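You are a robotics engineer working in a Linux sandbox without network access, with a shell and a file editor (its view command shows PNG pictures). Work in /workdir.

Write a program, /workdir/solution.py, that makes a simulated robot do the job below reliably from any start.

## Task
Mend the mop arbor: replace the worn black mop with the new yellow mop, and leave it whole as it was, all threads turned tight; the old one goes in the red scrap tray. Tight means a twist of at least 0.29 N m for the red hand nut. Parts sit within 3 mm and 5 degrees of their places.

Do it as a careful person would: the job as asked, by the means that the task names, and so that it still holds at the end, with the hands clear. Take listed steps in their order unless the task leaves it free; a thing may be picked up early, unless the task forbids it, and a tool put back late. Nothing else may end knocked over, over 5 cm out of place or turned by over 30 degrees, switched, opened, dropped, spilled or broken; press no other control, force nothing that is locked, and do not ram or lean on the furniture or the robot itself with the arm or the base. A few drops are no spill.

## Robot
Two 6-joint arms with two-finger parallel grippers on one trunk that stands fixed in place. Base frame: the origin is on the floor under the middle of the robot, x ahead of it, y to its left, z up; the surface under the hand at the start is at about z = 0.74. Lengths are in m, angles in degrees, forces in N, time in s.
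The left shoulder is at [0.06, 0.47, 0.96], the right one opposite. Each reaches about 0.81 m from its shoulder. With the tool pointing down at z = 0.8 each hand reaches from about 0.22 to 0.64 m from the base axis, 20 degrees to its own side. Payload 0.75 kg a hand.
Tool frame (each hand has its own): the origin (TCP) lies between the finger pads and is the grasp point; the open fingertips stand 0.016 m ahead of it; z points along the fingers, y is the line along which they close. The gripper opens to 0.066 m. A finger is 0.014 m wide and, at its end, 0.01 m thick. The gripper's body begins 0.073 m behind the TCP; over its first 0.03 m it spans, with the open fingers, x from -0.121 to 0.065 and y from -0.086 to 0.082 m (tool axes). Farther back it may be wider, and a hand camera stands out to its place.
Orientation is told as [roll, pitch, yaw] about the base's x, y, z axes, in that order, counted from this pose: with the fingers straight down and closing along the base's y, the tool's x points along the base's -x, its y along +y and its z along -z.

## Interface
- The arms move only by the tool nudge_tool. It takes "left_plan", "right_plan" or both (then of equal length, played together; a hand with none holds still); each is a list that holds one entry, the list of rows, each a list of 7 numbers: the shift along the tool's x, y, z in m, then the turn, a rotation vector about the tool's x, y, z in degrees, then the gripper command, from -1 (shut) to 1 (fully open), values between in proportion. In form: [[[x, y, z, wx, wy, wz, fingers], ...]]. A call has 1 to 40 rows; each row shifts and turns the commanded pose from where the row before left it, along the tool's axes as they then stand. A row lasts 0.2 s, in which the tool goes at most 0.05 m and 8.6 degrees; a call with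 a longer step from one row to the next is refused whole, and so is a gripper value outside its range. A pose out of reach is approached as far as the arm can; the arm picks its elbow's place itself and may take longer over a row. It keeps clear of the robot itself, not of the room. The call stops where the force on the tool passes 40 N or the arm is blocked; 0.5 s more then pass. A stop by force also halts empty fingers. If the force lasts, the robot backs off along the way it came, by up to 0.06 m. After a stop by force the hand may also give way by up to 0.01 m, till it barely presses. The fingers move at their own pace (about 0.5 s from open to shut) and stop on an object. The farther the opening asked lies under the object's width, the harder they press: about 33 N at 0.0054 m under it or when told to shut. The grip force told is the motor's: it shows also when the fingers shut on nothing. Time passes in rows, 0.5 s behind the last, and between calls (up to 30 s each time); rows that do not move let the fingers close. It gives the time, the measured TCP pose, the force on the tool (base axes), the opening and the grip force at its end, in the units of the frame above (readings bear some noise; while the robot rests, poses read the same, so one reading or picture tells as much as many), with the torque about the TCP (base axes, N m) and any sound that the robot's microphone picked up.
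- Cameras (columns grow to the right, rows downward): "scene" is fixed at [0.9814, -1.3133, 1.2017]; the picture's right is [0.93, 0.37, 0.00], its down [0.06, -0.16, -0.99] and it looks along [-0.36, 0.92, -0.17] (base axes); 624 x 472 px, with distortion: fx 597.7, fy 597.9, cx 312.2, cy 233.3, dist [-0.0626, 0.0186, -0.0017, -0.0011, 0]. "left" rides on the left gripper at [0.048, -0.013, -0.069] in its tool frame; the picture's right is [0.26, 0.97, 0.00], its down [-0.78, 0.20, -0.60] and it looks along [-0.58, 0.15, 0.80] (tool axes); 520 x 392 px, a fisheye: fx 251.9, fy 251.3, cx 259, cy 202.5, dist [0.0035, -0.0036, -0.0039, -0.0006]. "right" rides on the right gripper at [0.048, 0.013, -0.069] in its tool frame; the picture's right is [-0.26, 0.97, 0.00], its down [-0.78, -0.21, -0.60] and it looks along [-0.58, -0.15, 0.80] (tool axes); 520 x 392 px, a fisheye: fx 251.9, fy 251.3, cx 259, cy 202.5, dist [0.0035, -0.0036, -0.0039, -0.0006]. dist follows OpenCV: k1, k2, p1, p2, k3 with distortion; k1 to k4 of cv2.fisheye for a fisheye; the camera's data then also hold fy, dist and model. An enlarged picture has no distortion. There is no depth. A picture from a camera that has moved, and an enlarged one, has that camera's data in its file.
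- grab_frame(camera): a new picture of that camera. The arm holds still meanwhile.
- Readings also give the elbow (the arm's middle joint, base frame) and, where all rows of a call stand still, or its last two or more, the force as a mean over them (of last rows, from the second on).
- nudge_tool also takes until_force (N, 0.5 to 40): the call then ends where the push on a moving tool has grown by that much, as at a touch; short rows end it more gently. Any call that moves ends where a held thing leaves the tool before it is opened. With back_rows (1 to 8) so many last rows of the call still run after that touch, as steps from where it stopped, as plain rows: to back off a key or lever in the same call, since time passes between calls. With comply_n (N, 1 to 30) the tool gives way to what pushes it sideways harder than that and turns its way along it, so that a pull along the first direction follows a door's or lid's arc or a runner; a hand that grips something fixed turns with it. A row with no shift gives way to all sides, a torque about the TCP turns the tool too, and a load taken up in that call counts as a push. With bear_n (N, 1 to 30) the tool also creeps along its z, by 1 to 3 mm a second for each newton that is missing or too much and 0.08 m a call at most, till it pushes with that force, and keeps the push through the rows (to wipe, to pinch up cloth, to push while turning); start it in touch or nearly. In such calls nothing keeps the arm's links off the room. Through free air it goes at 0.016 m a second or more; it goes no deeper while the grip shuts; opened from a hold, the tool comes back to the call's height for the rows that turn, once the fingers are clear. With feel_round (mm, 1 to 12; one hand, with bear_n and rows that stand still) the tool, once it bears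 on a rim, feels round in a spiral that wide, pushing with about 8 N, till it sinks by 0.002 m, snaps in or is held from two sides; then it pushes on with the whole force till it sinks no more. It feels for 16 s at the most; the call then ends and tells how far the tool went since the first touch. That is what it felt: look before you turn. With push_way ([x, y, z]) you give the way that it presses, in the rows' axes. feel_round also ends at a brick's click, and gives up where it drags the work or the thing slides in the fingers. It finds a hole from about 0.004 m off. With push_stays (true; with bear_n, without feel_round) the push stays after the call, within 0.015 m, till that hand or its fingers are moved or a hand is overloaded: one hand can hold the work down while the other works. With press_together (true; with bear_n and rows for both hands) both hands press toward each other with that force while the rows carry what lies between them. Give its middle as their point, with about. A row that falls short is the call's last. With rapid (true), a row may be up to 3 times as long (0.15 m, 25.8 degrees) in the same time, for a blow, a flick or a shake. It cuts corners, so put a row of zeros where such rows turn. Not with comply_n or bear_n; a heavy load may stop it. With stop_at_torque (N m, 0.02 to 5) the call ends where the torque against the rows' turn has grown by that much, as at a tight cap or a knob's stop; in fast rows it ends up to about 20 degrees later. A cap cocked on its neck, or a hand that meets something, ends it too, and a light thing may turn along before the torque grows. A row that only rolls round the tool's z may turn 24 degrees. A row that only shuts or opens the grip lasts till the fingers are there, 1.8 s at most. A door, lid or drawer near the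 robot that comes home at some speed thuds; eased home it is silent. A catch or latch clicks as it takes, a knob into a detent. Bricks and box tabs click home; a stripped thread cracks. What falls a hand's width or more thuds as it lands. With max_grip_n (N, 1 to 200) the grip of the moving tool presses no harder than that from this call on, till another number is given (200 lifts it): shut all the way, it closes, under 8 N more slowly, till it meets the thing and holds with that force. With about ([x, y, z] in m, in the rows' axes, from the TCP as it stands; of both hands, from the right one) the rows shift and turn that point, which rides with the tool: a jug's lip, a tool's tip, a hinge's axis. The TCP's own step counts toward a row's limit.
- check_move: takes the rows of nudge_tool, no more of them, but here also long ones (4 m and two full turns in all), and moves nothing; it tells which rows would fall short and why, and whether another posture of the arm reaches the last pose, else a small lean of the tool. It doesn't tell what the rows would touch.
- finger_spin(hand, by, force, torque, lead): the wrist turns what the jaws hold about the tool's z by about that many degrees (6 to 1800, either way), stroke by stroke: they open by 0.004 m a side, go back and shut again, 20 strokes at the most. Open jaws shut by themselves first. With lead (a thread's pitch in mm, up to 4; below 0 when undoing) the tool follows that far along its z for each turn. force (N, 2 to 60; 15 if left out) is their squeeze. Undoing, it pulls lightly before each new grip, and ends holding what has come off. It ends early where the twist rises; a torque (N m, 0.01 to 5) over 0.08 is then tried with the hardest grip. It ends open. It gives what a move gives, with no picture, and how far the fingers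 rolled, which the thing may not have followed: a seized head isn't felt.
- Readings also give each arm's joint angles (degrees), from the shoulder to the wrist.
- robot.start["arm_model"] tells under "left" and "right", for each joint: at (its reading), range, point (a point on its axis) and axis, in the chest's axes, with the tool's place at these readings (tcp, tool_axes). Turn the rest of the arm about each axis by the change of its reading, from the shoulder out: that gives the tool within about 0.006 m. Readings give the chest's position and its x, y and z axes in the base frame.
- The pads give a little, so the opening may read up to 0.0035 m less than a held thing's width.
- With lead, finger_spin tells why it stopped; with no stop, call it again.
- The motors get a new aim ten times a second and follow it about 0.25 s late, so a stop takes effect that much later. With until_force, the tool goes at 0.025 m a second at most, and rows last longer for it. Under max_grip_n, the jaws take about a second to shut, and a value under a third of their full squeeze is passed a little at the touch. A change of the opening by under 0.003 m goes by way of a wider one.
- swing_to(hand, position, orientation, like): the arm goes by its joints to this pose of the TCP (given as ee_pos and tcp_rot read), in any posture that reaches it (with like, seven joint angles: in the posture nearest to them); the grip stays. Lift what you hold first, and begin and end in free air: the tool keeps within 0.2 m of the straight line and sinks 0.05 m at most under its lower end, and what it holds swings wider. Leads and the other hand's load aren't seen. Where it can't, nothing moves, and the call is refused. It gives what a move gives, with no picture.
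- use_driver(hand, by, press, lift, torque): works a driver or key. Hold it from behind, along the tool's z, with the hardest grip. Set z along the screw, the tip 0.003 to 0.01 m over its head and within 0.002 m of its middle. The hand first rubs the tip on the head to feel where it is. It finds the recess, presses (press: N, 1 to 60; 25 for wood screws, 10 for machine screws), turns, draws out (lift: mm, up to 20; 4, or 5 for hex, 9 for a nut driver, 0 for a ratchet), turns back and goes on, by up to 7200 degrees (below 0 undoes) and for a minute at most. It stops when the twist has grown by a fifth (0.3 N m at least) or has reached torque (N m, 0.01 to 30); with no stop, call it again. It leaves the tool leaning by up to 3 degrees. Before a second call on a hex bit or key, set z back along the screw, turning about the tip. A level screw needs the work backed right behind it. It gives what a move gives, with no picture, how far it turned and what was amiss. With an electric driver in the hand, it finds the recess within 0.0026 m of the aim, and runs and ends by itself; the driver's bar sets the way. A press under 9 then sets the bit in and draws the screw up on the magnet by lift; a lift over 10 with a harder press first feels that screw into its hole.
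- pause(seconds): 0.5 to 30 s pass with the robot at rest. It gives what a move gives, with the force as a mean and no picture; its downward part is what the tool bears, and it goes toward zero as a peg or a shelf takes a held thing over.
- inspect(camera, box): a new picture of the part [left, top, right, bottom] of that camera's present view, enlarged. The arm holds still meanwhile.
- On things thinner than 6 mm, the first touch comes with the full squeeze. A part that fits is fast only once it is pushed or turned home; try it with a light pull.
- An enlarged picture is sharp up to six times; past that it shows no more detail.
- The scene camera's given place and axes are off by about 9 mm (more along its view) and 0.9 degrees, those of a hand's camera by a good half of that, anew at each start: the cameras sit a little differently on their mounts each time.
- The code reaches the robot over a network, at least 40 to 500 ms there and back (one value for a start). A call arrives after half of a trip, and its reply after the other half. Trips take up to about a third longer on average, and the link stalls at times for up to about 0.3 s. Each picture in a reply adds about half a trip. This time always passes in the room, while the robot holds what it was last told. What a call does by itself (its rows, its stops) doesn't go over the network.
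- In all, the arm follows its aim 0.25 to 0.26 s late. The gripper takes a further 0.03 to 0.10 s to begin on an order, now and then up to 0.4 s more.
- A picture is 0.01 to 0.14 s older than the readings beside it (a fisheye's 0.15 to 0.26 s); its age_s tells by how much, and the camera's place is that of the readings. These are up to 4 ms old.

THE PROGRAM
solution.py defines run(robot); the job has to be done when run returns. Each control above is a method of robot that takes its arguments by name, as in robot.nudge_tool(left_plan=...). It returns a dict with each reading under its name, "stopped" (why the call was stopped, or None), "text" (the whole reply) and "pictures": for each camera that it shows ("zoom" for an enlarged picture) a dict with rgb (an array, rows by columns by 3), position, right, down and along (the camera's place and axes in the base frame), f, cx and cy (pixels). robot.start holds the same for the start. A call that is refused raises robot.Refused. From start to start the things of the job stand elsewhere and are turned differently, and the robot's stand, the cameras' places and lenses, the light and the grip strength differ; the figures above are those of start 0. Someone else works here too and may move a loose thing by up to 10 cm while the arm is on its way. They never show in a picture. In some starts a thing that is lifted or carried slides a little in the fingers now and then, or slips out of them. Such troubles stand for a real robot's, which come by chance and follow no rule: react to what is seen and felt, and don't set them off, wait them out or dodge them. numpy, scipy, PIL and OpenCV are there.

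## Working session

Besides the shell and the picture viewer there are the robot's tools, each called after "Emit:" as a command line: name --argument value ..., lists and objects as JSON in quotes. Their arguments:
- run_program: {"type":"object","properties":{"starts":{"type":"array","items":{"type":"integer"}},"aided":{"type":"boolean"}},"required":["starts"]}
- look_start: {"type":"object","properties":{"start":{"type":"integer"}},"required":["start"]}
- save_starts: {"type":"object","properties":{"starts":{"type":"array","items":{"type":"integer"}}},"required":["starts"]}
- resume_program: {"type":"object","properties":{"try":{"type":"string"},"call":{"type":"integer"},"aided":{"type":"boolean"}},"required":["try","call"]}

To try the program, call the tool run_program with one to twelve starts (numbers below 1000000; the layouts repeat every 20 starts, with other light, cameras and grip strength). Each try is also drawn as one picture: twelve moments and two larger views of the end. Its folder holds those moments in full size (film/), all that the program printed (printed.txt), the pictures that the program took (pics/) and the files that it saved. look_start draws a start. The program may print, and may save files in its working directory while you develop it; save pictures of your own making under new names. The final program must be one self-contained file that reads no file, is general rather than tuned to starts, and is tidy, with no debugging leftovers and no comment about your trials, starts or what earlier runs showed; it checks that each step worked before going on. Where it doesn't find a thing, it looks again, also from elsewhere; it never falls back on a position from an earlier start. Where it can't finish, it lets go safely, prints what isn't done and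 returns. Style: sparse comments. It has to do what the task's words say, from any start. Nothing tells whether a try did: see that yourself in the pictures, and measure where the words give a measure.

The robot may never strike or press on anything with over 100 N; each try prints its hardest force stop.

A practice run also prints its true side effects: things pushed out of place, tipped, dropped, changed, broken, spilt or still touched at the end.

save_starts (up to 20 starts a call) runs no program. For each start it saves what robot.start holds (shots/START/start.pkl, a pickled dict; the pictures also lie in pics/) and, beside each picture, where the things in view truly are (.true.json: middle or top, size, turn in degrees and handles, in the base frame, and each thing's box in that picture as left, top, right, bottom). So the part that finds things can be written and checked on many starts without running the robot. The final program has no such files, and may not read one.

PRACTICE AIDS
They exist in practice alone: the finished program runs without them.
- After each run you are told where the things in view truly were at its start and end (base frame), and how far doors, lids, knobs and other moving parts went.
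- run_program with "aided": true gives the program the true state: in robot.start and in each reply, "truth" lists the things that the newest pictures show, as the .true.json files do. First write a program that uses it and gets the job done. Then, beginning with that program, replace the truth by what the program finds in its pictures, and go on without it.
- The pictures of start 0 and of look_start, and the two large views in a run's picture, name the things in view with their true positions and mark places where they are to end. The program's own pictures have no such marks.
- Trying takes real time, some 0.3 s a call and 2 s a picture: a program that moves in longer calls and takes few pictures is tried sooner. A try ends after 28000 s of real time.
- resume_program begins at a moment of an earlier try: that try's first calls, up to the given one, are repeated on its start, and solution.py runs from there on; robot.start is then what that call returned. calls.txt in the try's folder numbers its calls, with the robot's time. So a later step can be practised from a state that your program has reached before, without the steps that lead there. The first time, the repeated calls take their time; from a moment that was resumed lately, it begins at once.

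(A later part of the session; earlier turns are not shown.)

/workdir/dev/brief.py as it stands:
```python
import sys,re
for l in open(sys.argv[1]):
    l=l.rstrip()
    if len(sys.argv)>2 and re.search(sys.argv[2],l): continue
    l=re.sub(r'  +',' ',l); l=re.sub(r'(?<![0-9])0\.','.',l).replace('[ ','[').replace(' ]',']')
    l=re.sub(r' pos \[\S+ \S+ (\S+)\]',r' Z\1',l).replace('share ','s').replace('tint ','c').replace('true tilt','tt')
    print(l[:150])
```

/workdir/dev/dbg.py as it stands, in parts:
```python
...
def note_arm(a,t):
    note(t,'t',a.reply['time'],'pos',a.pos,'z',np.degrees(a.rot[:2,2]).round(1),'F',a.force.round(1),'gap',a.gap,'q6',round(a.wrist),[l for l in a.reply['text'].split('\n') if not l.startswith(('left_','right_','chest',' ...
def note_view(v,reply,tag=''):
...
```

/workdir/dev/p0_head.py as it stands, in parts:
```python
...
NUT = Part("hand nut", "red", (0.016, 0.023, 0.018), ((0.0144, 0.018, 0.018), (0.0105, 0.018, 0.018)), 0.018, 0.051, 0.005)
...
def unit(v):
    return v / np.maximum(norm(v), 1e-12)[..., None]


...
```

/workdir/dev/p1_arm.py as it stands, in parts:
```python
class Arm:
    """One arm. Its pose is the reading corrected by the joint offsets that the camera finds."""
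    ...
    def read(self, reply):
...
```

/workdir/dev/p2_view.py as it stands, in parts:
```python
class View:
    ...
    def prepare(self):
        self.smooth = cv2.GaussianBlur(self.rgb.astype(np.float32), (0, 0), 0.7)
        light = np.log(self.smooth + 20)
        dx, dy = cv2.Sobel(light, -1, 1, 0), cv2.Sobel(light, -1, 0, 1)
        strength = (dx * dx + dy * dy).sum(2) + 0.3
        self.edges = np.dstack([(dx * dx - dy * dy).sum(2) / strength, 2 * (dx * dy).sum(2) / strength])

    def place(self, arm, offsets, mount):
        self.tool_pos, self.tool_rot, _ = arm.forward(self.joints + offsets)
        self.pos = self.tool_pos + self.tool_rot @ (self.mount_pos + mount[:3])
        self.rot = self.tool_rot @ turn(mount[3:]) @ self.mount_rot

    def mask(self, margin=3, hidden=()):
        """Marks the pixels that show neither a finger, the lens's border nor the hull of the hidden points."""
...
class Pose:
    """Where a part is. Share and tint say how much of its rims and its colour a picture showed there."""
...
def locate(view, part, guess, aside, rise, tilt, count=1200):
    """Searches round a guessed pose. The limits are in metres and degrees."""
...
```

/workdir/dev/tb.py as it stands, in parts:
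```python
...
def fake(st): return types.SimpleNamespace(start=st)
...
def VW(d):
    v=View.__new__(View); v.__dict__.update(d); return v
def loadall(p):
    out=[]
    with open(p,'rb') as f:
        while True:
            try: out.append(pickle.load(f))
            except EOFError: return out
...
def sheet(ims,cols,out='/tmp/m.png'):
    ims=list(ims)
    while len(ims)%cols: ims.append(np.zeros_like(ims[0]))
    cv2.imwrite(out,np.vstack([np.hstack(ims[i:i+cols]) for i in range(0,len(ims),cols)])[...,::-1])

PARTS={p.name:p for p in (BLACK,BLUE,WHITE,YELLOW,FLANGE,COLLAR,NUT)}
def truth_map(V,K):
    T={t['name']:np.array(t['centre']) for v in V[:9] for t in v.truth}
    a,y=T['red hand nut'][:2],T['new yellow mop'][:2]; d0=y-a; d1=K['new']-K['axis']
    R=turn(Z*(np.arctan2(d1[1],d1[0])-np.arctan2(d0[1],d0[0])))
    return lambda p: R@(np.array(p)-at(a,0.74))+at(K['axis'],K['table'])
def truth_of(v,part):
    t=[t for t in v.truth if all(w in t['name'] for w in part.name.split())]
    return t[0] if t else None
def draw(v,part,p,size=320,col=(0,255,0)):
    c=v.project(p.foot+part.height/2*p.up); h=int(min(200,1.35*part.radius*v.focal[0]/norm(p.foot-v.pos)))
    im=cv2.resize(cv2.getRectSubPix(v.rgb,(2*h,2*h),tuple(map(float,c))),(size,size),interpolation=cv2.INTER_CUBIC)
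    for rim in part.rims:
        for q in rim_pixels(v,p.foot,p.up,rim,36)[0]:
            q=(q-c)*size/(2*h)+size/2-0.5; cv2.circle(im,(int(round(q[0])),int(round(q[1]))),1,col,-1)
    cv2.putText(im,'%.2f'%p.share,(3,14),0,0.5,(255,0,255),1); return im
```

```bash
cd /workdir/dev; python3 - <<'E'
s=open('tb.py').read()
s+='''
def load_sees(run):
    """views placed with the final calibration; sees: (view index, keep)"""
    D=loadall(f'/workdir/runs/{run}/views.pkl'); K=[d['keep'] for d in D if 'keep' in d and 'start' in d['keep']][-1]
    arm=Arm(fake(K['start']),'left'); arm.offsets=K['offsets']; V=[]; S=[]
    for d in D:
        if 'keep' in d:
            if d['keep'].get('what')=='see': S.append((d['n'],d['keep']))
        else: V.append(d)
    class L(dict):
        def __missing__(self,i):
            v=VW(V[i]); v.prepare(); v.place(arm,K['offsets'],K['mount']); v.mask(); self[i]=v; return v
    l=L(); l.count=len(V); return arm,l,S,K
'''
open('tb.py','w').write(s)
E
cat > sees.py <<'E'
from tb import *
run=sys.argv[1]; arm,V,S,K=load_sees(run); ims=[]
for n in map(int,sys.argv[2:]):
    for i,k in S:
        if i==n: ims.append(draw(V[i],PARTS[k['part']],Pose(*k['pose']))); cv2.putText(ims[-1],str(n),(3,34),0,0.5,(255,0,255),1); break
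sheet(ims,min(5,len(ims)))
E
grep -n "hand nut\|TROUBLE\|STOP\|tight" ../runs/019_start7/out.txt | grep -v "c0.00" | cut -c1-150 | head -40
```

```text
3:== hand nut 0 49.2
4:spot hand nut [0.381  0.615  0.7397]
5:  see 12 hand nut [0.3425 0.1227 0.8767] tilt 2.3 share 0.65 tint 1.00 moved [ 1.9 -1.2 -5. ] err [ 1.6 -1.3 -5. ] true tilt 0
6:  see 13 hand nut [0.3422 0.1227 0.8802] tilt 1.5 share 0.47 tint 0.98 moved [-0.3  0.   3.5] err [ 1.5 -1.  -1.5] true tilt 0
32:  see 14 hand nut [0.3837 0.6153 0.786 ] tilt 0.9 share 0.88 tint 0.99 moved [-0.3 -0.2 -2.8] err [-0.6  0.7  1.3] true tilt 2
35:== hand nut 1 178.1
37:  see 15 hand nut [0.3831 0.6158 0.7404] tilt 0.7 share 0.81 tint 1.00 moved [ 0.5 -0.3 -0.1] err [-0.3  0.4  0.7] true tilt 0
46:TROUBLE the collar has slipped 213.6 [0.3406 0.1236 0.9062]
85:STOP stopped in row 1 (left hand): the force on the tool passed its limit at 40 N (the readings t 328.8 pos [0.2863 0.5614 0.76  ] z [ 0.1 -0.1] F 
86:TROUBLE stopped in row 1 (left hand): the force on the tool passed its limit at 40 N (the readings are from after the stop); the commanded pose is 
146:TROUBLE the black mop has slipped 487.1 [0.3341 0.1298 0.8621]
192:STOP stopped in row 4 (left hand): the held thing left the tool; the commanded pose is now the  t 591.6 pos [0.2966 0.2764 0.7955] z [ 0.5 -0.7] F
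193:TROUBLE stopped in row 4 (left hand): the held thing left the tool; the commanded pose is now the measured one 591.6 [0.2966 0.2764 0.7955]
307:== hand nut 0 846.6
309:  see 83 hand nut [0.384  0.6153 0.739 ] tilt 1.7 share 0.77 tint 1.00 moved [ 0.9 -0.5 -1.5] err [ 0.2 -0.1 -0.7] true tilt 0
311:  see 84 hand nut [0.3832 0.6158 0.7407] tilt 1.6 share 0.92 tint 1.00 moved [-0.8  0.5  1.7] err [-0.4  0.5  1. ] true tilt 0
314:  see 85 hand nut [0.3828 0.6162 0.7667] tilt 0.1 share 0.88 tint 0.99 moved [-0.6  0.3 -0.1] err [-0.7  0.7  1. ] true tilt 0
316:  see 86 hand nut [0.34   0.1296 0.9355] tilt 3.4 share 0.76 tint 0.91 moved [-1.9  0.4  1.1] err [-1.1 -0.6  0.8] true tilt 2
319:  see 87 hand nut [0.342  0.1232 0.8907] tilt 1.6 share 0.79 tint 0.95 moved [ 2.1 -0.7 -2.4] err [ 1.3 -1.5 -1. ] true tilt 2
323:== hand nut 1 897.7
324:  see 88 hand nut [0.3418 0.1228 0.8834] tilt 2.0 share 0.74 tint 1.00 moved [ 1.3 -1.  -4.3] err [ 1.5 -1.3 -4.3] true tilt 0
325:  see 89 hand nut [0.3394 0.1244 0.8888] tilt 1.9 share 0.74 tint 0.94 moved [-2.4  1.6  5.5] err [-1.   0.3  1.1] true tilt 0
327:  see 90 hand nut [0.3395 0.1241 0.8888] tilt 1.9 share 0.78 tint 0.96 moved [ 0.1 -0.3 -0. ] err [-0.9  0.   1.1] true tilt 0
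338:STOP stopped in row 8 (left hand): the torque grew by the amount asked; the commanded pose is n t 1003.3 pos [0.3386 0.1236 0.9058] z [-0.2 -0.5] 
340:  see 91 hand nut [0.3394 0.1236 0.8813] tilt 1.9 share 0.66 tint 0.91 moved [-1.5  0.  -2.7] err [-1.2 -0.5 -0.4] true tilt 0
344:tight 0.70 0.17 t 1007.0 pos [0.3386 0.1238 0.9058] z [-0.4 -0.6] F [-4.7  3.5  0.3] gap 0.0505 q6 -127 ['stops so far: 1, the hardest at 40 N']
345:  see 92 hand nut [0.3427 0.122  0.8758] tilt 2.9 share 0.67 tint 1.00 moved [ 2.2 -1.8 -5.9] err [ 1.7 -1.9 -5.9] true tilt 0
346:TROUBLE the nut is not down on the collar 1016.0 [0.3434 0.1224 0.9614]
347:== hand nut 0 1019.0
348:  see 93 hand nut [0.3422 0.1224 0.8778] tilt 3.3 share 0.00 tint 1.00 moved [-0.5  0.4  2. ] err [ 1.3 -1.1 -4. ] true tilt 0
349:  see 93 hand nut [0.3485 0.1197 0.8642] tilt 20.4 share 0.00 tint 1.00 moved [  5.8  -2.4 -11.6] err [  7.5  -7.3 -18. ] true tilt 0
350:  see 94 hand nut [0.722  0.3366 0.7329] tilt 21.7 share 0.86 tint 0.82 moved [ 2.   2.6 -6.8] err [ 384.6  211.8 -149.4] true tilt 0
351:  see 94 hand nut [0.6009 0.0714 0.7231] tilt 19.9 share 0.51 tint 0.00 moved [ 10.9  -8.6 -16.6] err [ 261.8  -49.8 -159.2] true tilt 0
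352:  see 94 hand nut [0.6935 0.531  0.7365] tilt 33.2 share 0.72 tint 0.00 moved [ -8.5 -11.   -3.2] err [ 354.3  411.9 -146.6] true tilt 0
353:  see 94 hand nut [0.5649 0.492  0.7538] tilt 34.5 share 1.00 tint 0.00 moved [-29.1 -42.   14.1] err [ 227.1  372.4 -129.5] true tilt 0
354:  see 94 hand nut [0.3476 0.1214 0.8438] tilt 32.9 share 0.00 tint 0.95 moved [ 1.6  1.4 -3.9] err [  9.9  -6.5 -39.3] true tilt 0
355:  see 94 hand nut [0.3415 0.1224 0.873 ] tilt 2.1 share 0.57 tint 1.00 moved [ 1.  -1.5 -8.7] err [ 1.1 -1.2 -8.7] true tilt 0
356:  see 94 hand nut [0.3411 0.1224 0.8734] tilt 2.5 share 0.56 tint 1.00 moved [  0.6  -1.4 -28.3] err [ 0.8 -1.1 -8.4] true tilt 0
357:TROUBLE the hand cannot get at the hand nut 1025.3 [0.3425 0.1214 1.0022]
358:== hand nut 1 1031.2
```

```bash
cd /workdir/dev; OMP_NUM_THREADS=1 python3 sees.py 019_start7 12 13 14 15 84 87 88 89 91 92
```

```text
(no output)
```

View /tmp/m.png

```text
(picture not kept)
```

```bash
cd /workdir; python3 dev/brief.py runs/019_start7/out.txt | sed -n '7,31p;38,50p;78,88p;132,150p;186,200p;326,344p'
```

```text
down [.9 -1.6 4.8] t 75.5 Z.8966 z [-.3 .3] F [1.4 -.8 3.4] gap .0661 q6 0
gripped t 85.5 Z.9031 z [.2 -.4] F [4.4 -7.1 -.4] gap .0502 q6 -150
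break -149.6 -.61
break -147.7 -.57
break -145.7 -.58
break -143.6 -.53
break -141.5 -.51
break -138.9 -.17
break -136.9 -.2
break -135.0 -.16
break -132.9 -.16
break -131.2 -.17
break -129.0 -.11
break -126.6 -.15
break -125.0 -.16
break -122.7 -.17
gripped t 111.5 Z.9047 z [. -.1] F [5.2 -5.5 .2] gap .0508 q6 -150
gripped t 124.3 Z.9063 z [.2 -.6] F [3.8 -6.4 1.6] gap .0512 q6 -150
gripped t 137.3 Z.9067 z [.4 -.8] F [5.1 -5.1 .2] gap .05 q6 -150
pulled .4 t 142.4 Z.9087 z [.5 -.4] F [-1.5 3.7 -21.] gap .05 q6 150
gripped t 152.2 Z.9083 z [.2 -.] F [-1.8 3.9 2.9] gap .0507 q6 -150
pulled 8.2 t 157.3 Z.9175 z [-.2 .4] F [-.2 -.1 -6.8] gap .0507 q6 150
slide 5.2 of 6.0 [-1.4 .8] t 158.4 Z.9227 z [-.3 .6] F [-.6 -.2 -5.9] gap .0507 q6 150
slide 6.0 of 6.5 [-1.3 .3] t 159.6 Z.9287 z [-.3 .6] F [. -1. -6.3] gap .0507 q6 150
 set down (1.2, 120, 0)
== collar 0 186.1
spot collar [.291 .678 .7397]
 see 17 collar [.3401 .124 .8706] tilt .4 s.78 c1.00 moved [-.4 .2 .9] err [-.3 .1 .9] tt 0
 see 18 collar [.3402 .1237 .8698] tilt 2.1 s.95 c.99 moved [.1 -.3 -.7] err [-.3 -.3 .1] tt 0
down [-.7 -1.8 -.4] t 208.2 Z.889 z [-.1 .1] F [-3.6 4.7 1.3] gap .0659 q6 0
gripped t 210.3 Z.8888 z [.1 .2] F [-3.2 4.1 1.] gap .0349 q6 0
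slide 5.5 of 6.0 [-1. -.5] t 211.5 Z.8943 z [.9 -1.1] F [6.7 -9.8 -2.6] gap .0349 q6 0
slide 11.9 of 12.0 [-.6 .5] t 213.6 Z.9062 z [.9 -1.2] F [1.9 -4.6 -.2] gap .0192 q6 0
TROUBLE the collar has slipped 213.6 [.3406 .1236 .9062]
== collar 1 216.8
 see 19 collar [.3407 .1239 .8708] tilt .9 s.66 c.74 moved [.7 -.5 -16.4] err [.1 .1 1.1] tt 0
spot collar [.291 .678 .7397]
 see 21 collar [.3412 .1237 .8696] tilt 2.1 s.93 c1.00 moved [.5 -.2 -1.2] err [.7 -.4 -.1] tt 0
 see 27 clamp flange [.3399 .1244 .8984] tilt .3 s.82 c1.00 moved [-.2 -. -.1] err [.4 -.4 .7] tt 0
 held [2.9 -.1 19.6] .1738
slide 6.1 of 8.0 [-1.5 .8] t 310.4 Z.9241 z [-.4 .4] F [-2.7 1.8 -6.8] gap .0431 q6 9
 set down (.3, -30, 0)
 see 28 clamp flange [.2857 .5608 .7907] tilt .8 s.84 c1.00 moved [.7 .2 -.6] err [.5 .4 .] tt 1
 held [2.2 .1 20.2] -.1891
placed [-1.5 -.6 .] t 327.8 Z.7599 z [-.4 -.1] F [-10.3 -5.3 23.2] gap .0431 q6 -29
STOP stopped in row 1 (left hand): the force on the tool passed its limit at 40 N (the readings t 328.8 Z.76 z [.1 -.1] F [-11. -4.2 26.6] gap .0569 q
TROUBLE stopped in row 1 (left hand): the force on the tool passed its limit at 40 N (the readings are from after the stop); the commanded pose is now
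== clamp flange 1 334.5
 grip axes -15 0 .0181
placed [.1 -.7 .4] t 454.7 Z.7689 z [-.2 .1] F [-2.1 .9 18.7] gap .0488 q6 -30 ['stops so far: 1, the hardest at 40 N']
== blue mop 1 456.7
 grip axes -30 0 .0266
 see 39 blue mop [.3544 .4427 .7407] tilt .3 s.89 c1.00 moved [.3 -.5 .6] err [.3 -. 1.] tt 0
== black mop 0 459.5
tray (np.float32(.74248874), array([.58 , .082]), np.float64(.7853981633974483))
 see 41 black mop [.3413 .1249 .7922] tilt .5 s.66 c.76 moved [.7 1.1 .5] err [.6 1.1 .5] tt 0
 see 42 black mop [.3409 .1251 .792] tilt .5 s.69 c.77 moved [-.4 .2 -.3] err [.3 1.2 .3] tt 0
down [.5 -1.9 1.] t 479.4 Z.8228 z [17.1 -20.6] F [.5 -.5 3.7] gap .0657 q6 1 ['stops so far: 1, the hardest at 40 N']
gripped t 481.4 Z.8227 z [16.8 -20.8] F [-1.4 .2 4.1] gap .0493 q6 -1 ['stops so far: 1, the hardest at 40 N']
slide 5.6 of 6.0 [-.7 .4] t 482.6 Z.8283 z [16.3 -21.2] F [2.5 -4.3 -7.7] gap .0493 q6 -5 ['stops so far: 1, the hardest at 40 N']
slide 11.2 of 12.0 [-.7 1.2] t 484.2 Z.8395 z [16.4 -21.1] F [2.9 -.9 -7.7] gap .0493 q6 -4 ['stops so far: 1, the hardest at 40 N']
slide 10.6 of 12.0 [-.9 .9] t 485.8 Z.8502 z [16.1 -20.9] F [3.1 -2.4 -9.] gap .0493 q6 -4 ['stops so far: 1, the hardest at 40 N']
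slide 11.9 of 12.0 [-2.9 1.4] t 487.1 Z.8621 z [16. -21.] F [.3 1. -5.8] gap .0395 q6 -4 ['stops so far: 1, the hardest at 40 N']
TROUBLE the black mop has slipped 487.1 [.3341 .1298 .8621]
== black mop 1 491.4
 see 43 black mop [.3298 .1303 .8282] tilt 1.0 s.33 c.37 moved [-7.7 5. -3.2] err [-10.9 6.3 36.5] tt 0
 see 43 black mop [.3321 .1247 .8096] tilt 17.3 s.37 c.63 moved [-5.5 -.5 -21.7] err [-5.3 1.8 17.4] tt 0
 see 44 black mop [.3537 .4384 .7452] tilt 1.1 s.87 c.00 moved [-.3 -3.6 5.5] err [13. 314.5 -46.5] tt 0
 grip axes 30 0 .0263
 see 51 yellow mop [.2919 .2782 .7403] tilt .3 s.90 c1.00 moved [. .1 .6] err [.1 -.1 .6] tt 0
 grip axes 30 0 .0263
 see 52 yellow mop [.292 .2781 .7402] tilt .4 s.91 c.93 moved [.2 -.1 -.1] err [.2 -.2 .5] tt 0
down [.9 -2.3 1.5] t 586.7 Z.7682 z [-.1 .5] F [-3.4 2.1 3.4] gap .0658 q6 30 ['stops so far: 1, the hardest at 40 N']
gripped t 589.3 Z.7681 z [. .2] F [-1. .1 3.6] gap .0479 q6 30 ['stops so far: 1, the hardest at 40 N']
STOP stopped in row 4 (left hand): the held thing left the tool; the commanded pose is now the t 591.6 Z.7955 z [.5 -.7] F [.4 -.8 .] gap .0 q6 29 ['s
TROUBLE stopped in row 4 (left hand): the held thing left the tool; the commanded pose is now the measured one 591.6 [.2966 .2764 .7955]
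== yellow mop 1 596.8
 grip axes 15 0 .0128
 see 53 yellow mop [.2838 .278 .7576] tilt 7.7 s.35 c1.00 moved [-10.9 1.5 -10.] err [-7.9 -.2 17.8] tt 0
 see 53 yellow mop [.2928 .2791 .7402] tilt .2 s.89 c1.00 moved [-1.8 2.6 -27.3] err [. -.1 .5] tt 0
 grip axes 30 0 .0274
 see 54 yellow mop [.2927 .2794 .7403] tilt .4 s.91 c.83 moved [-.1 .2 .] err [-.1 .1 .6] tt 0
down [1.7 -1.5 1.5] t 614.9 Z.7682 z [-.5 -.2] F [-5.2 3.1 3.6] gap .0658 q6 29 ['stops so far: 1, the hardest at 40 N']
down [-2.3 1.5 5.] t 906.9 Z.9051 z [-.1 -.] F [1.4 -1.1 3.3] gap .066 q6 0 ['stops so far: 1, the hardest at 40 N']
 see 90 hand nut [.3395 .1241 .8888] tilt 1.9 s.78 c.96 moved [.1 -.3 -.] err [-.9 . 1.1] tt 0
down [1.1 1. -.4] t 911.2 Z.9104 z [-. -.3] F [6.6 -9.6 -.6] gap .066 q6 0 ['stops so far: 1, the hardest at 40 N']
gripped t 918.7 Z.9101 z [-.3 -.1] F [3.5 -6.3 -.4] gap .0505 q6 150 ['stops so far: 1, the hardest at 40 N']
turned .17 t 926.1 Z.9076 z [-.3 -.2] F [-3.3 1.9 2.2] gap .0505 q6 -150 ['stops so far: 1, the hardest at 40 N']
gripped t 934.8 Z.9099 z [-. -.7] F [5.5 -5.6 -.8] gap .0509 q6 150 ['stops so far: 1, the hardest at 40 N']
turned .13 t 944.9 Z.91 z [.3 -.8] F [5.7 -7. -.3] gap .0504 q6 -149 ['stops so far: 1, the hardest at 40 N']
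gripped t 954.1 Z.906 z [-.3 -.3] F [-2.5 2. 2.6] gap .051 q6 150 ['stops so far: 1, the hardest at 40 N']
turned .21 t 960.1 Z.9045 z [-.6 .1] F [.3 -2.7 4.7] gap .051 q6 -150 ['stops so far: 1, the hardest at 40 N']
gripped t 967.7 Z.9045 z [-.5 .2] F [6.5 -6.5 -.6] gap .0502 q6 150 ['stops so far: 1, the hardest at 40 N']
turned .16 t 976.9 Z.9039 z [-.3 .] F [3.3 -5.6 .3] gap .0501 q6 -149 ['stops so far: 1, the hardest at 40 N']
gripped t 984.9 Z.9057 z [-.4 -.3] F [.4 -1.1 -.1] gap .0508 q6 150 ['stops so far: 1, the hardest at 40 N']
STOP stopped in row 8 (left hand): the torque grew by the amount asked; the commanded pose is n t 1003.3 Z.9058 z [-.2 -.5] F [2.4 -1.2 .9] gap .0506 
stop -.40 t 1003.3 Z.9058 z [-.2 -.5] F [2.4 -1.2 .9] gap .0506 q6 -126 ['stops so far: 1, the hardest at 40 N']
 see 91 hand nut [.3394 .1236 .8813] tilt 1.9 s.66 c.91 moved [-1.5 . -2.7] err [-1.2 -.5 -.4] tt 0
 held [.9 -.2 24.5] 1.0666
more .49 t 1006.0 Z.9058 z [-.3 -.7] F [-1. -1.5 1.3] gap .0505 q6 -126 ['stops so far: 1, the hardest at 40 N']
more .70 t 1007.0 Z.9058 z [-.4 -.6] F [-4.7 3.5 .3] gap .0505 q6 -127 ['stops so far: 1, the hardest at 40 N']
tight .70 .17 t 1007.0 Z.9058 z [-.4 -.6] F [-4.7 3.5 .3] gap .0505 q6 -127 ['stops so far: 1, the hardest at 40 N']
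```

```bash
cd /workdir; sed -i "s/'left joints','stopped'/'left joints','stopped','stops so'/" dev/dbg.py; sed -i "s/^    l=re.sub(r'  +',' ',l);/    l=re.sub(r\" \\\\['stops so.*\",'',l); l=re.sub(r'  +',' ',l);/" dev/brief.py;  python3 dev/brief.py runs/019_start7/out.txt | sed -n '68,77p;200,262p' | cut -c1-125
```

```text
down [-.7 .3 1.4] t 292.3 Z.8773 z [.1 .3] F [.1 1. 3.] gap .0656 q6 0
gripped t 294.4 Z.8772 z [.1 .3] F [.2 1.1 3.2] gap .0431 q6 0
slide .2 of 6.0 [-1. .7] t 295.5 Z.8775 z [-.1 .1] F [7.5 -9.8 -6.6] gap .0431 q6 0
slide 4.0 of 8.0 [-.9 .8] t 296.9 Z.8815 z [-.2 .1] F [.6 -1.1 -8.] gap .0431 q6 0
slide 8.6 of 12.0 [-.4 .7] t 298.5 Z.8901 z [-.1 .2] F [1.2 -2.9 -7.6] gap .0431 q6 0
slide 7.1 of 12.0 [-.9 .7] t 300.1 Z.8972 z [-.4 .4] F [-1.2 . -7.2] gap .0431 q6 0
slide 7.9 of 12.0 [-.6 .9] t 301.8 Z.9051 z [-.4 .4] F [2.2 -2.2 -7.4] gap .0431 q6 0
slide 7.4 of 12.0 [-.7 .8] t 303.5 Z.9125 z [-.3 .4] F [.4 -1.6 -9.1] gap .0431 q6 0
slide 8.0 of 12.0 [.1 .4] t 305.1 Z.9205 z [-.1 .3] F [2. -3.2 -6.5] gap .0431 q6 0
slide 2.1 of 6.7 [-.9 1.] t 306.3 Z.9226 z [-.3 .4] F [-.2 -.9 -7.4] gap .0431 q6 0
down [1.7 -1.5 1.5] t 614.9 Z.7682 z [-.5 -.2] F [-5.2 3.1 3.6] gap .0658 q6 29
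gripped t 617.1 Z.7685 z [-.4 -.2] F [-4.7 3.1 4.3] gap .0478 q6 29
 see 55 yellow mop [.2955 .2803 .7671] tilt 1.1 s.92 c.93 moved [.3 -. .4] err [.5 -.1 .4] tt 1
 held [.4 . 27.8] -.6336
 see 56 yellow mop [.3421 .1257 .9292] tilt 1.4 s.80 c.92 moved [.3 -.1 -.6] err [-.5 -.4 -.5] tt 1
 held [.1 .2 28.4] -.5292
over shaft [.3 .1 3.3] t 633.2 Z.9334 z [-.7 .4] F [. -1.3 .5] gap .048 q6 0
 see 57 yellow mop [.341 .124 .8939] tilt 1.0 s.85 c.93 moved [-.1 -.3 .3] err [.4 -1. .2] tt 1
 held [-.1 -.1 28.1] -.3543
entered [.5 .2 -7.8] 1.0 t 635.9 Z.922 z [-.3 .7] F [2.5 -2. 1.6] gap .048 q6 0
slide 5.2 of -6.0 [.5 -.7] t 637.9 Z.9168 z [-.2 .5] F [1.7 -1.8 3.] gap .048 q6 0
slide 11.3 of -12.0 [.4 -.6] t 639.5 Z.9055 z [-.3 .3] F [1.5 -2. 2.] gap .048 q6 0
slide 11.1 of -12.0 [.3 -.4] t 641.1 Z.8944 z [-.3 .3] F [.8 -1.8 2.2] gap .048 q6 0
slide 10.8 of -12.0 [.2 .2] t 642.7 Z.8836 z [-.3 .4] F [.5 -1.9 2.3] gap .048 q6 0
slide 10.8 of -12.0 [-.1 -.1] t 644.2 Z.8728 z [-.3 .3] F [1.3 -1.8 2.5] gap .048 q6 0
slide 11.7 of -12.0 [.2 -.] t 645.8 Z.8611 z [-.4 .5] F [1.1 -2.1 2.1] gap .048 q6 0
slide 11.4 of -12.0 [.4 -.] t 647.5 Z.8497 z [-.4 .5] F [-.2 -1.6 2.3] gap .048 q6 0
slide 11.1 of -12.0 [.7 -.2] t 649.1 Z.8386 z [-.5 .5] F [.3 -.7 1.9] gap .048 q6 0
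slide 5.2 of -5.8 [.9 .] t 650.2 Z.8333 z [-.1 .4] F [2.2 -1. 1.5] gap .048 q6 0
== yellow mop 2 651.6
 see 58 yellow mop [.3414 .1246 .7914] tilt .1 s.77 c.97 moved [.9 .8 -.3] err [.9 -.2 -.3] tt 0
== blue mop 0 653.7
 grip axes -30 0 .0271
 see 59 blue mop [.3543 .4428 .7406] tilt .2 s.89 c1.00 moved [-.1 .1 -.1] err [.2 . .9] tt 0
 grip axes -30 0 .027
 see 60 blue mop [.3543 .4427 .7405] tilt .3 s.90 c1.00 moved [-.1 -.1 -.] err [.1 -.1 .8] tt 0
down [-. -.1 -.6] t 670.5 Z.7707 z [.2 -.3] F [.8 -.8 2.9] gap .0662 q6 -31
gripped t 672.8 Z.7705 z [.2 -.1] F [1.9 -.3 6.1] gap .0487 q6 -30
 see 61 blue mop [.3537 .4441 .7654] tilt .5 s.89 c1.00 moved [.2 .4 .1] err [.5 .2 .7] tt 0
 held [1.9 .5 29.8] -.2356
 see 62 blue mop [.3386 .125 .9247] tilt 1.5 s.86 c.98 moved [-.2 -.1 -.1] err [.1 -.2 -.] tt 1
 held [1.8 .3 29.9] -.1914
over shaft [.4 .1 6.] t 685.9 Z.9376 z [. .3] F [.3 -1.2 2.] gap .0487 q6 0
 see 63 blue mop [.3403 .1245 .8943] tilt .6 s.87 c.99 moved [-.2 .1 .3] err [-.2 -.5 .6] tt 1
 held [2. .2 29.7] -.0018
entered [-.2 .6 -7.4] .6 t 688.7 Z.9239 z [-.6 .3] F [1.1 -1. 2.2] gap .0487 q6 0
slide 4.6 of -6.0 [.2 .6] t 690.6 Z.9194 z [-.2 .1] F [1.4 -.8 2.8] gap .0487 q6 0
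slide 11.8 of -12.0 [.2 .6] t 692.0 Z.9076 z [-. .4] F [.9 -2.2 3.6] gap .0487 q6 0
slide 12.3 of -12.0 [-.2 .6] t 693.5 Z.8952 z [.1 .2] F [1.2 -1.8 1.6] gap .0487 q6 0
slide 12.1 of -12.0 [-. .4] t 695.1 Z.8831 z [.1 .] F [1.4 -1.2 1.9] gap .0487 q6 0
slide 12.4 of -12.0 [-. .4] t 696.7 Z.8707 z [-.1 .1] F [1.3 -1.7 1.9] gap .0487 q6 0
slide 10.8 of -12.0 [.4 .] t 698.0 Z.8599 z [-. -.] F [1. -1. 2.5] gap .0487 q6 0
slide 12.2 of -12.0 [.2 .5] t 699.6 Z.8477 z [-.2 .3] F [.5 .2 2.2] gap .0487 q6 0
slide 4.0 of -6.4 [.5 .2] t 700.8 Z.8437 z [-.1 .2] F [-.4 1.6 7.4] gap .0487 q6 0
== blue mop 1 702.2
 see 64 blue mop [.3413 .124 .8136] tilt .1 s.79 c1.00 moved [.8 .2 -.1] err [.8 .2 -.1] tt 0
== white mop 0 704.6
 grip axes -15 0 .0336
 see 65 white mop [.4709 .3096 .7403] tilt .3 s.88 c1.00 moved [-.2 .1 -.2] err [.9 .8 .6] tt 0
 grip axes -15 0 .0337
 see 66 white mop [.4708 .3097 .7403] tilt .4 s.84 c.97 moved [-.2 .1 .] err [.7 .8 .6] tt 0
down [.5 .6 .7] t 720.0 Z.7692 z [-.1 -.1] F [-5.7 1.2 3.3] gap .0658 q6 -15
gripped t 722.1 Z.7689 z [.1 -.1] F [-1. -.2 4.5] gap .049 q6 -15
 see 67 white mop [.4699 .3111 .7619] tilt .7 s.86 c.99 moved [.5 -.4 .] err [-.2 .1 1.2] tt 1
 held [2.2 -. 28.5] -.0285
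 see 68 white mop [.3379 .1237 .9317] tilt 1.2 s.81 c.86 moved [-.6 .5 -.2] err [.2 -.3 -.] tt 1
 held [3. -.1 28.7] -.3668
over shaft [.1 .3 5.8] t 736.0 Z.9362 z [-.2 .5] F [.8 -2.1 2.2] gap .0483 q6 0
 see 69 white mop [.3409 .124 .8924] tilt .6 s.80 c.84 moved [-.1 -. -.1] err [.3 -.9 -.3] tt 0
 held [3. -.2 28.9] -.2409
entered [.3 .2 -9.3] .6 t 738.7 Z.9212 z [-.4 .5] F [.6 -1.5 2.1] gap .0483 q6 0
slide 8.1 of -6.0 [. -.] t 740.6 Z.9131 z [-.2 .2] F [.4 -1.8 1.4] gap .0483 q6 0
slide 14.4 of -12.0 [.2 -.1] t 742.0 Z.8987 z [-.2 .1] F [1. -1.2 2.9] gap .0483 q6 0
```

```bash
cd /workdir/dev; cat > t13.py <<'E'
from tb import *
import dataclasses
ONE=dataclasses.replace(NUT,rims=NUT.rims[:1])
for run,ns in (('019_start7',(12,13,88,89,90,91,92,93,94)),('019_start3',(12,13,14,15,16,18,19,20))):
    arm,V,S,K=load_sees(run); M=truth_map([V[i] for i in range(9)],K)
    for n in ns:
        v=V[n]; t=truth_of(v,NUT); foot=M(t['centre'])-0.009*Z; o=[]
        for part in (NUT,ONE):
            p=locate(v,part,Pose(foot+[0.001,0,-0.002],Z),0.008,0.006,6)
            s=unit(p.foot+0.018*Z-v.pos); s=s/s[2]; d=(K['axis']-p.foot[:2])@s[:2]/(s[:2]@s[:2]+(0.0006/0.004)**2)
            o+=[((p.foot-foot)*1000).round(1),round(p.share,2),round(p.tilt,1),round((p.foot[2]+d-foot[2])*1000,1)]
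        print(n,round(v.pos[2]-foot[2],3),*o)
E
OMP_NUM_THREADS=1 python3 t13.py
```

```text
12 0.139 [ 1.6 -2.  -5.2] 0.63 2.4 -0.2 [ 2.  -1.9 -5.8] 1.0 0.5 -0.1
13 0.081 [ 1.4 -0.9 -1.4] 0.64 0.3 0.5 [ 1.1 -1.  -1.5] 1.0 0.6 0.3
88 0.137 [ 1.5 -1.1 -4.5] 0.76 1.6 -0.7 [ 1.9 -1.6 -5.6] 1.0 0.1 -0.5
89 0.083 [-1.2  0.7  1.2] 0.77 2.1 -0.5 [ 1.  -0.6 -1.5] 1.0 0.7 -0.1
90 0.088 [ 1.3 -1.1 -1.6] 0.79 0.9 0.6 [ 1.3 -1.5 -2. ] 0.97 1.7 0.4
91 0.09 [-1.1 -0.3 -0.5] 0.66 1.7 1.1 [-0.7 -0.3 -0.1] 0.89 0.8 0.9
92 0.145 [ 2.1 -2.4 -6.7] 0.69 1.7 0.2 [ 1.8 -2.5 -6.2] 1.0 1.3 0.1
93 0.13 [ 2.1 -1.5 -5.1] 0.65 3.6 0.0 [ 2.  -2.4 -6.1] 1.0 1.8 -0.2
94 0.197 [ 0.9 -1.1 -8.2] 0.56 1.0 -4.2 [ 0.7 -1.2 -9.4] 1.0 2.1 -5.8
12 0.147 [ 2.1 -1.6 -5.8] 0.78 1.2 -0.4 [ 2.2 -1.9 -6. ] 1.0 1.0 -0.1
13 0.089 [ 1.5 -1.  -2. ] 0.67 0.3 0.3 [ 1.4 -0.9 -1.9] 1.0 0.5 0.1
14 0.14 [ 2.3 -2.2 -6.3] 0.75 2.3 -0.1 [ 2.1 -2.  -5.9] 1.0 1.1 -0.2
15 0.204 [ 1.1 -0.7 -8.1] 0.59 0.8 -3.9 [ 0.7 -0.9 -7.7] 1.0 2.4 -4.2
16 0.139 [ 2.4 -2.  -5.9] 0.77 2.0 0.3 [ 2.5 -2.  -5.9] 0.99 0.8 0.3
18 0.135 [ 2.3 -2.1 -5.7] 0.76 2.0 0.2 [ 2.5 -2.  -5.9] 1.0 0.8 0.2
19 0.135 [ 2.6 -2.  -5.9] 0.72 1.9 0.3 [ 2.6 -2.2 -6.1] 1.0 1.3 0.4
20 0.205 [ 0.5  1.3 -7.9] 0.71 1.4 -3.6 [-0.   1.5 -8. ] 1.0 1.3 -3.3
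```

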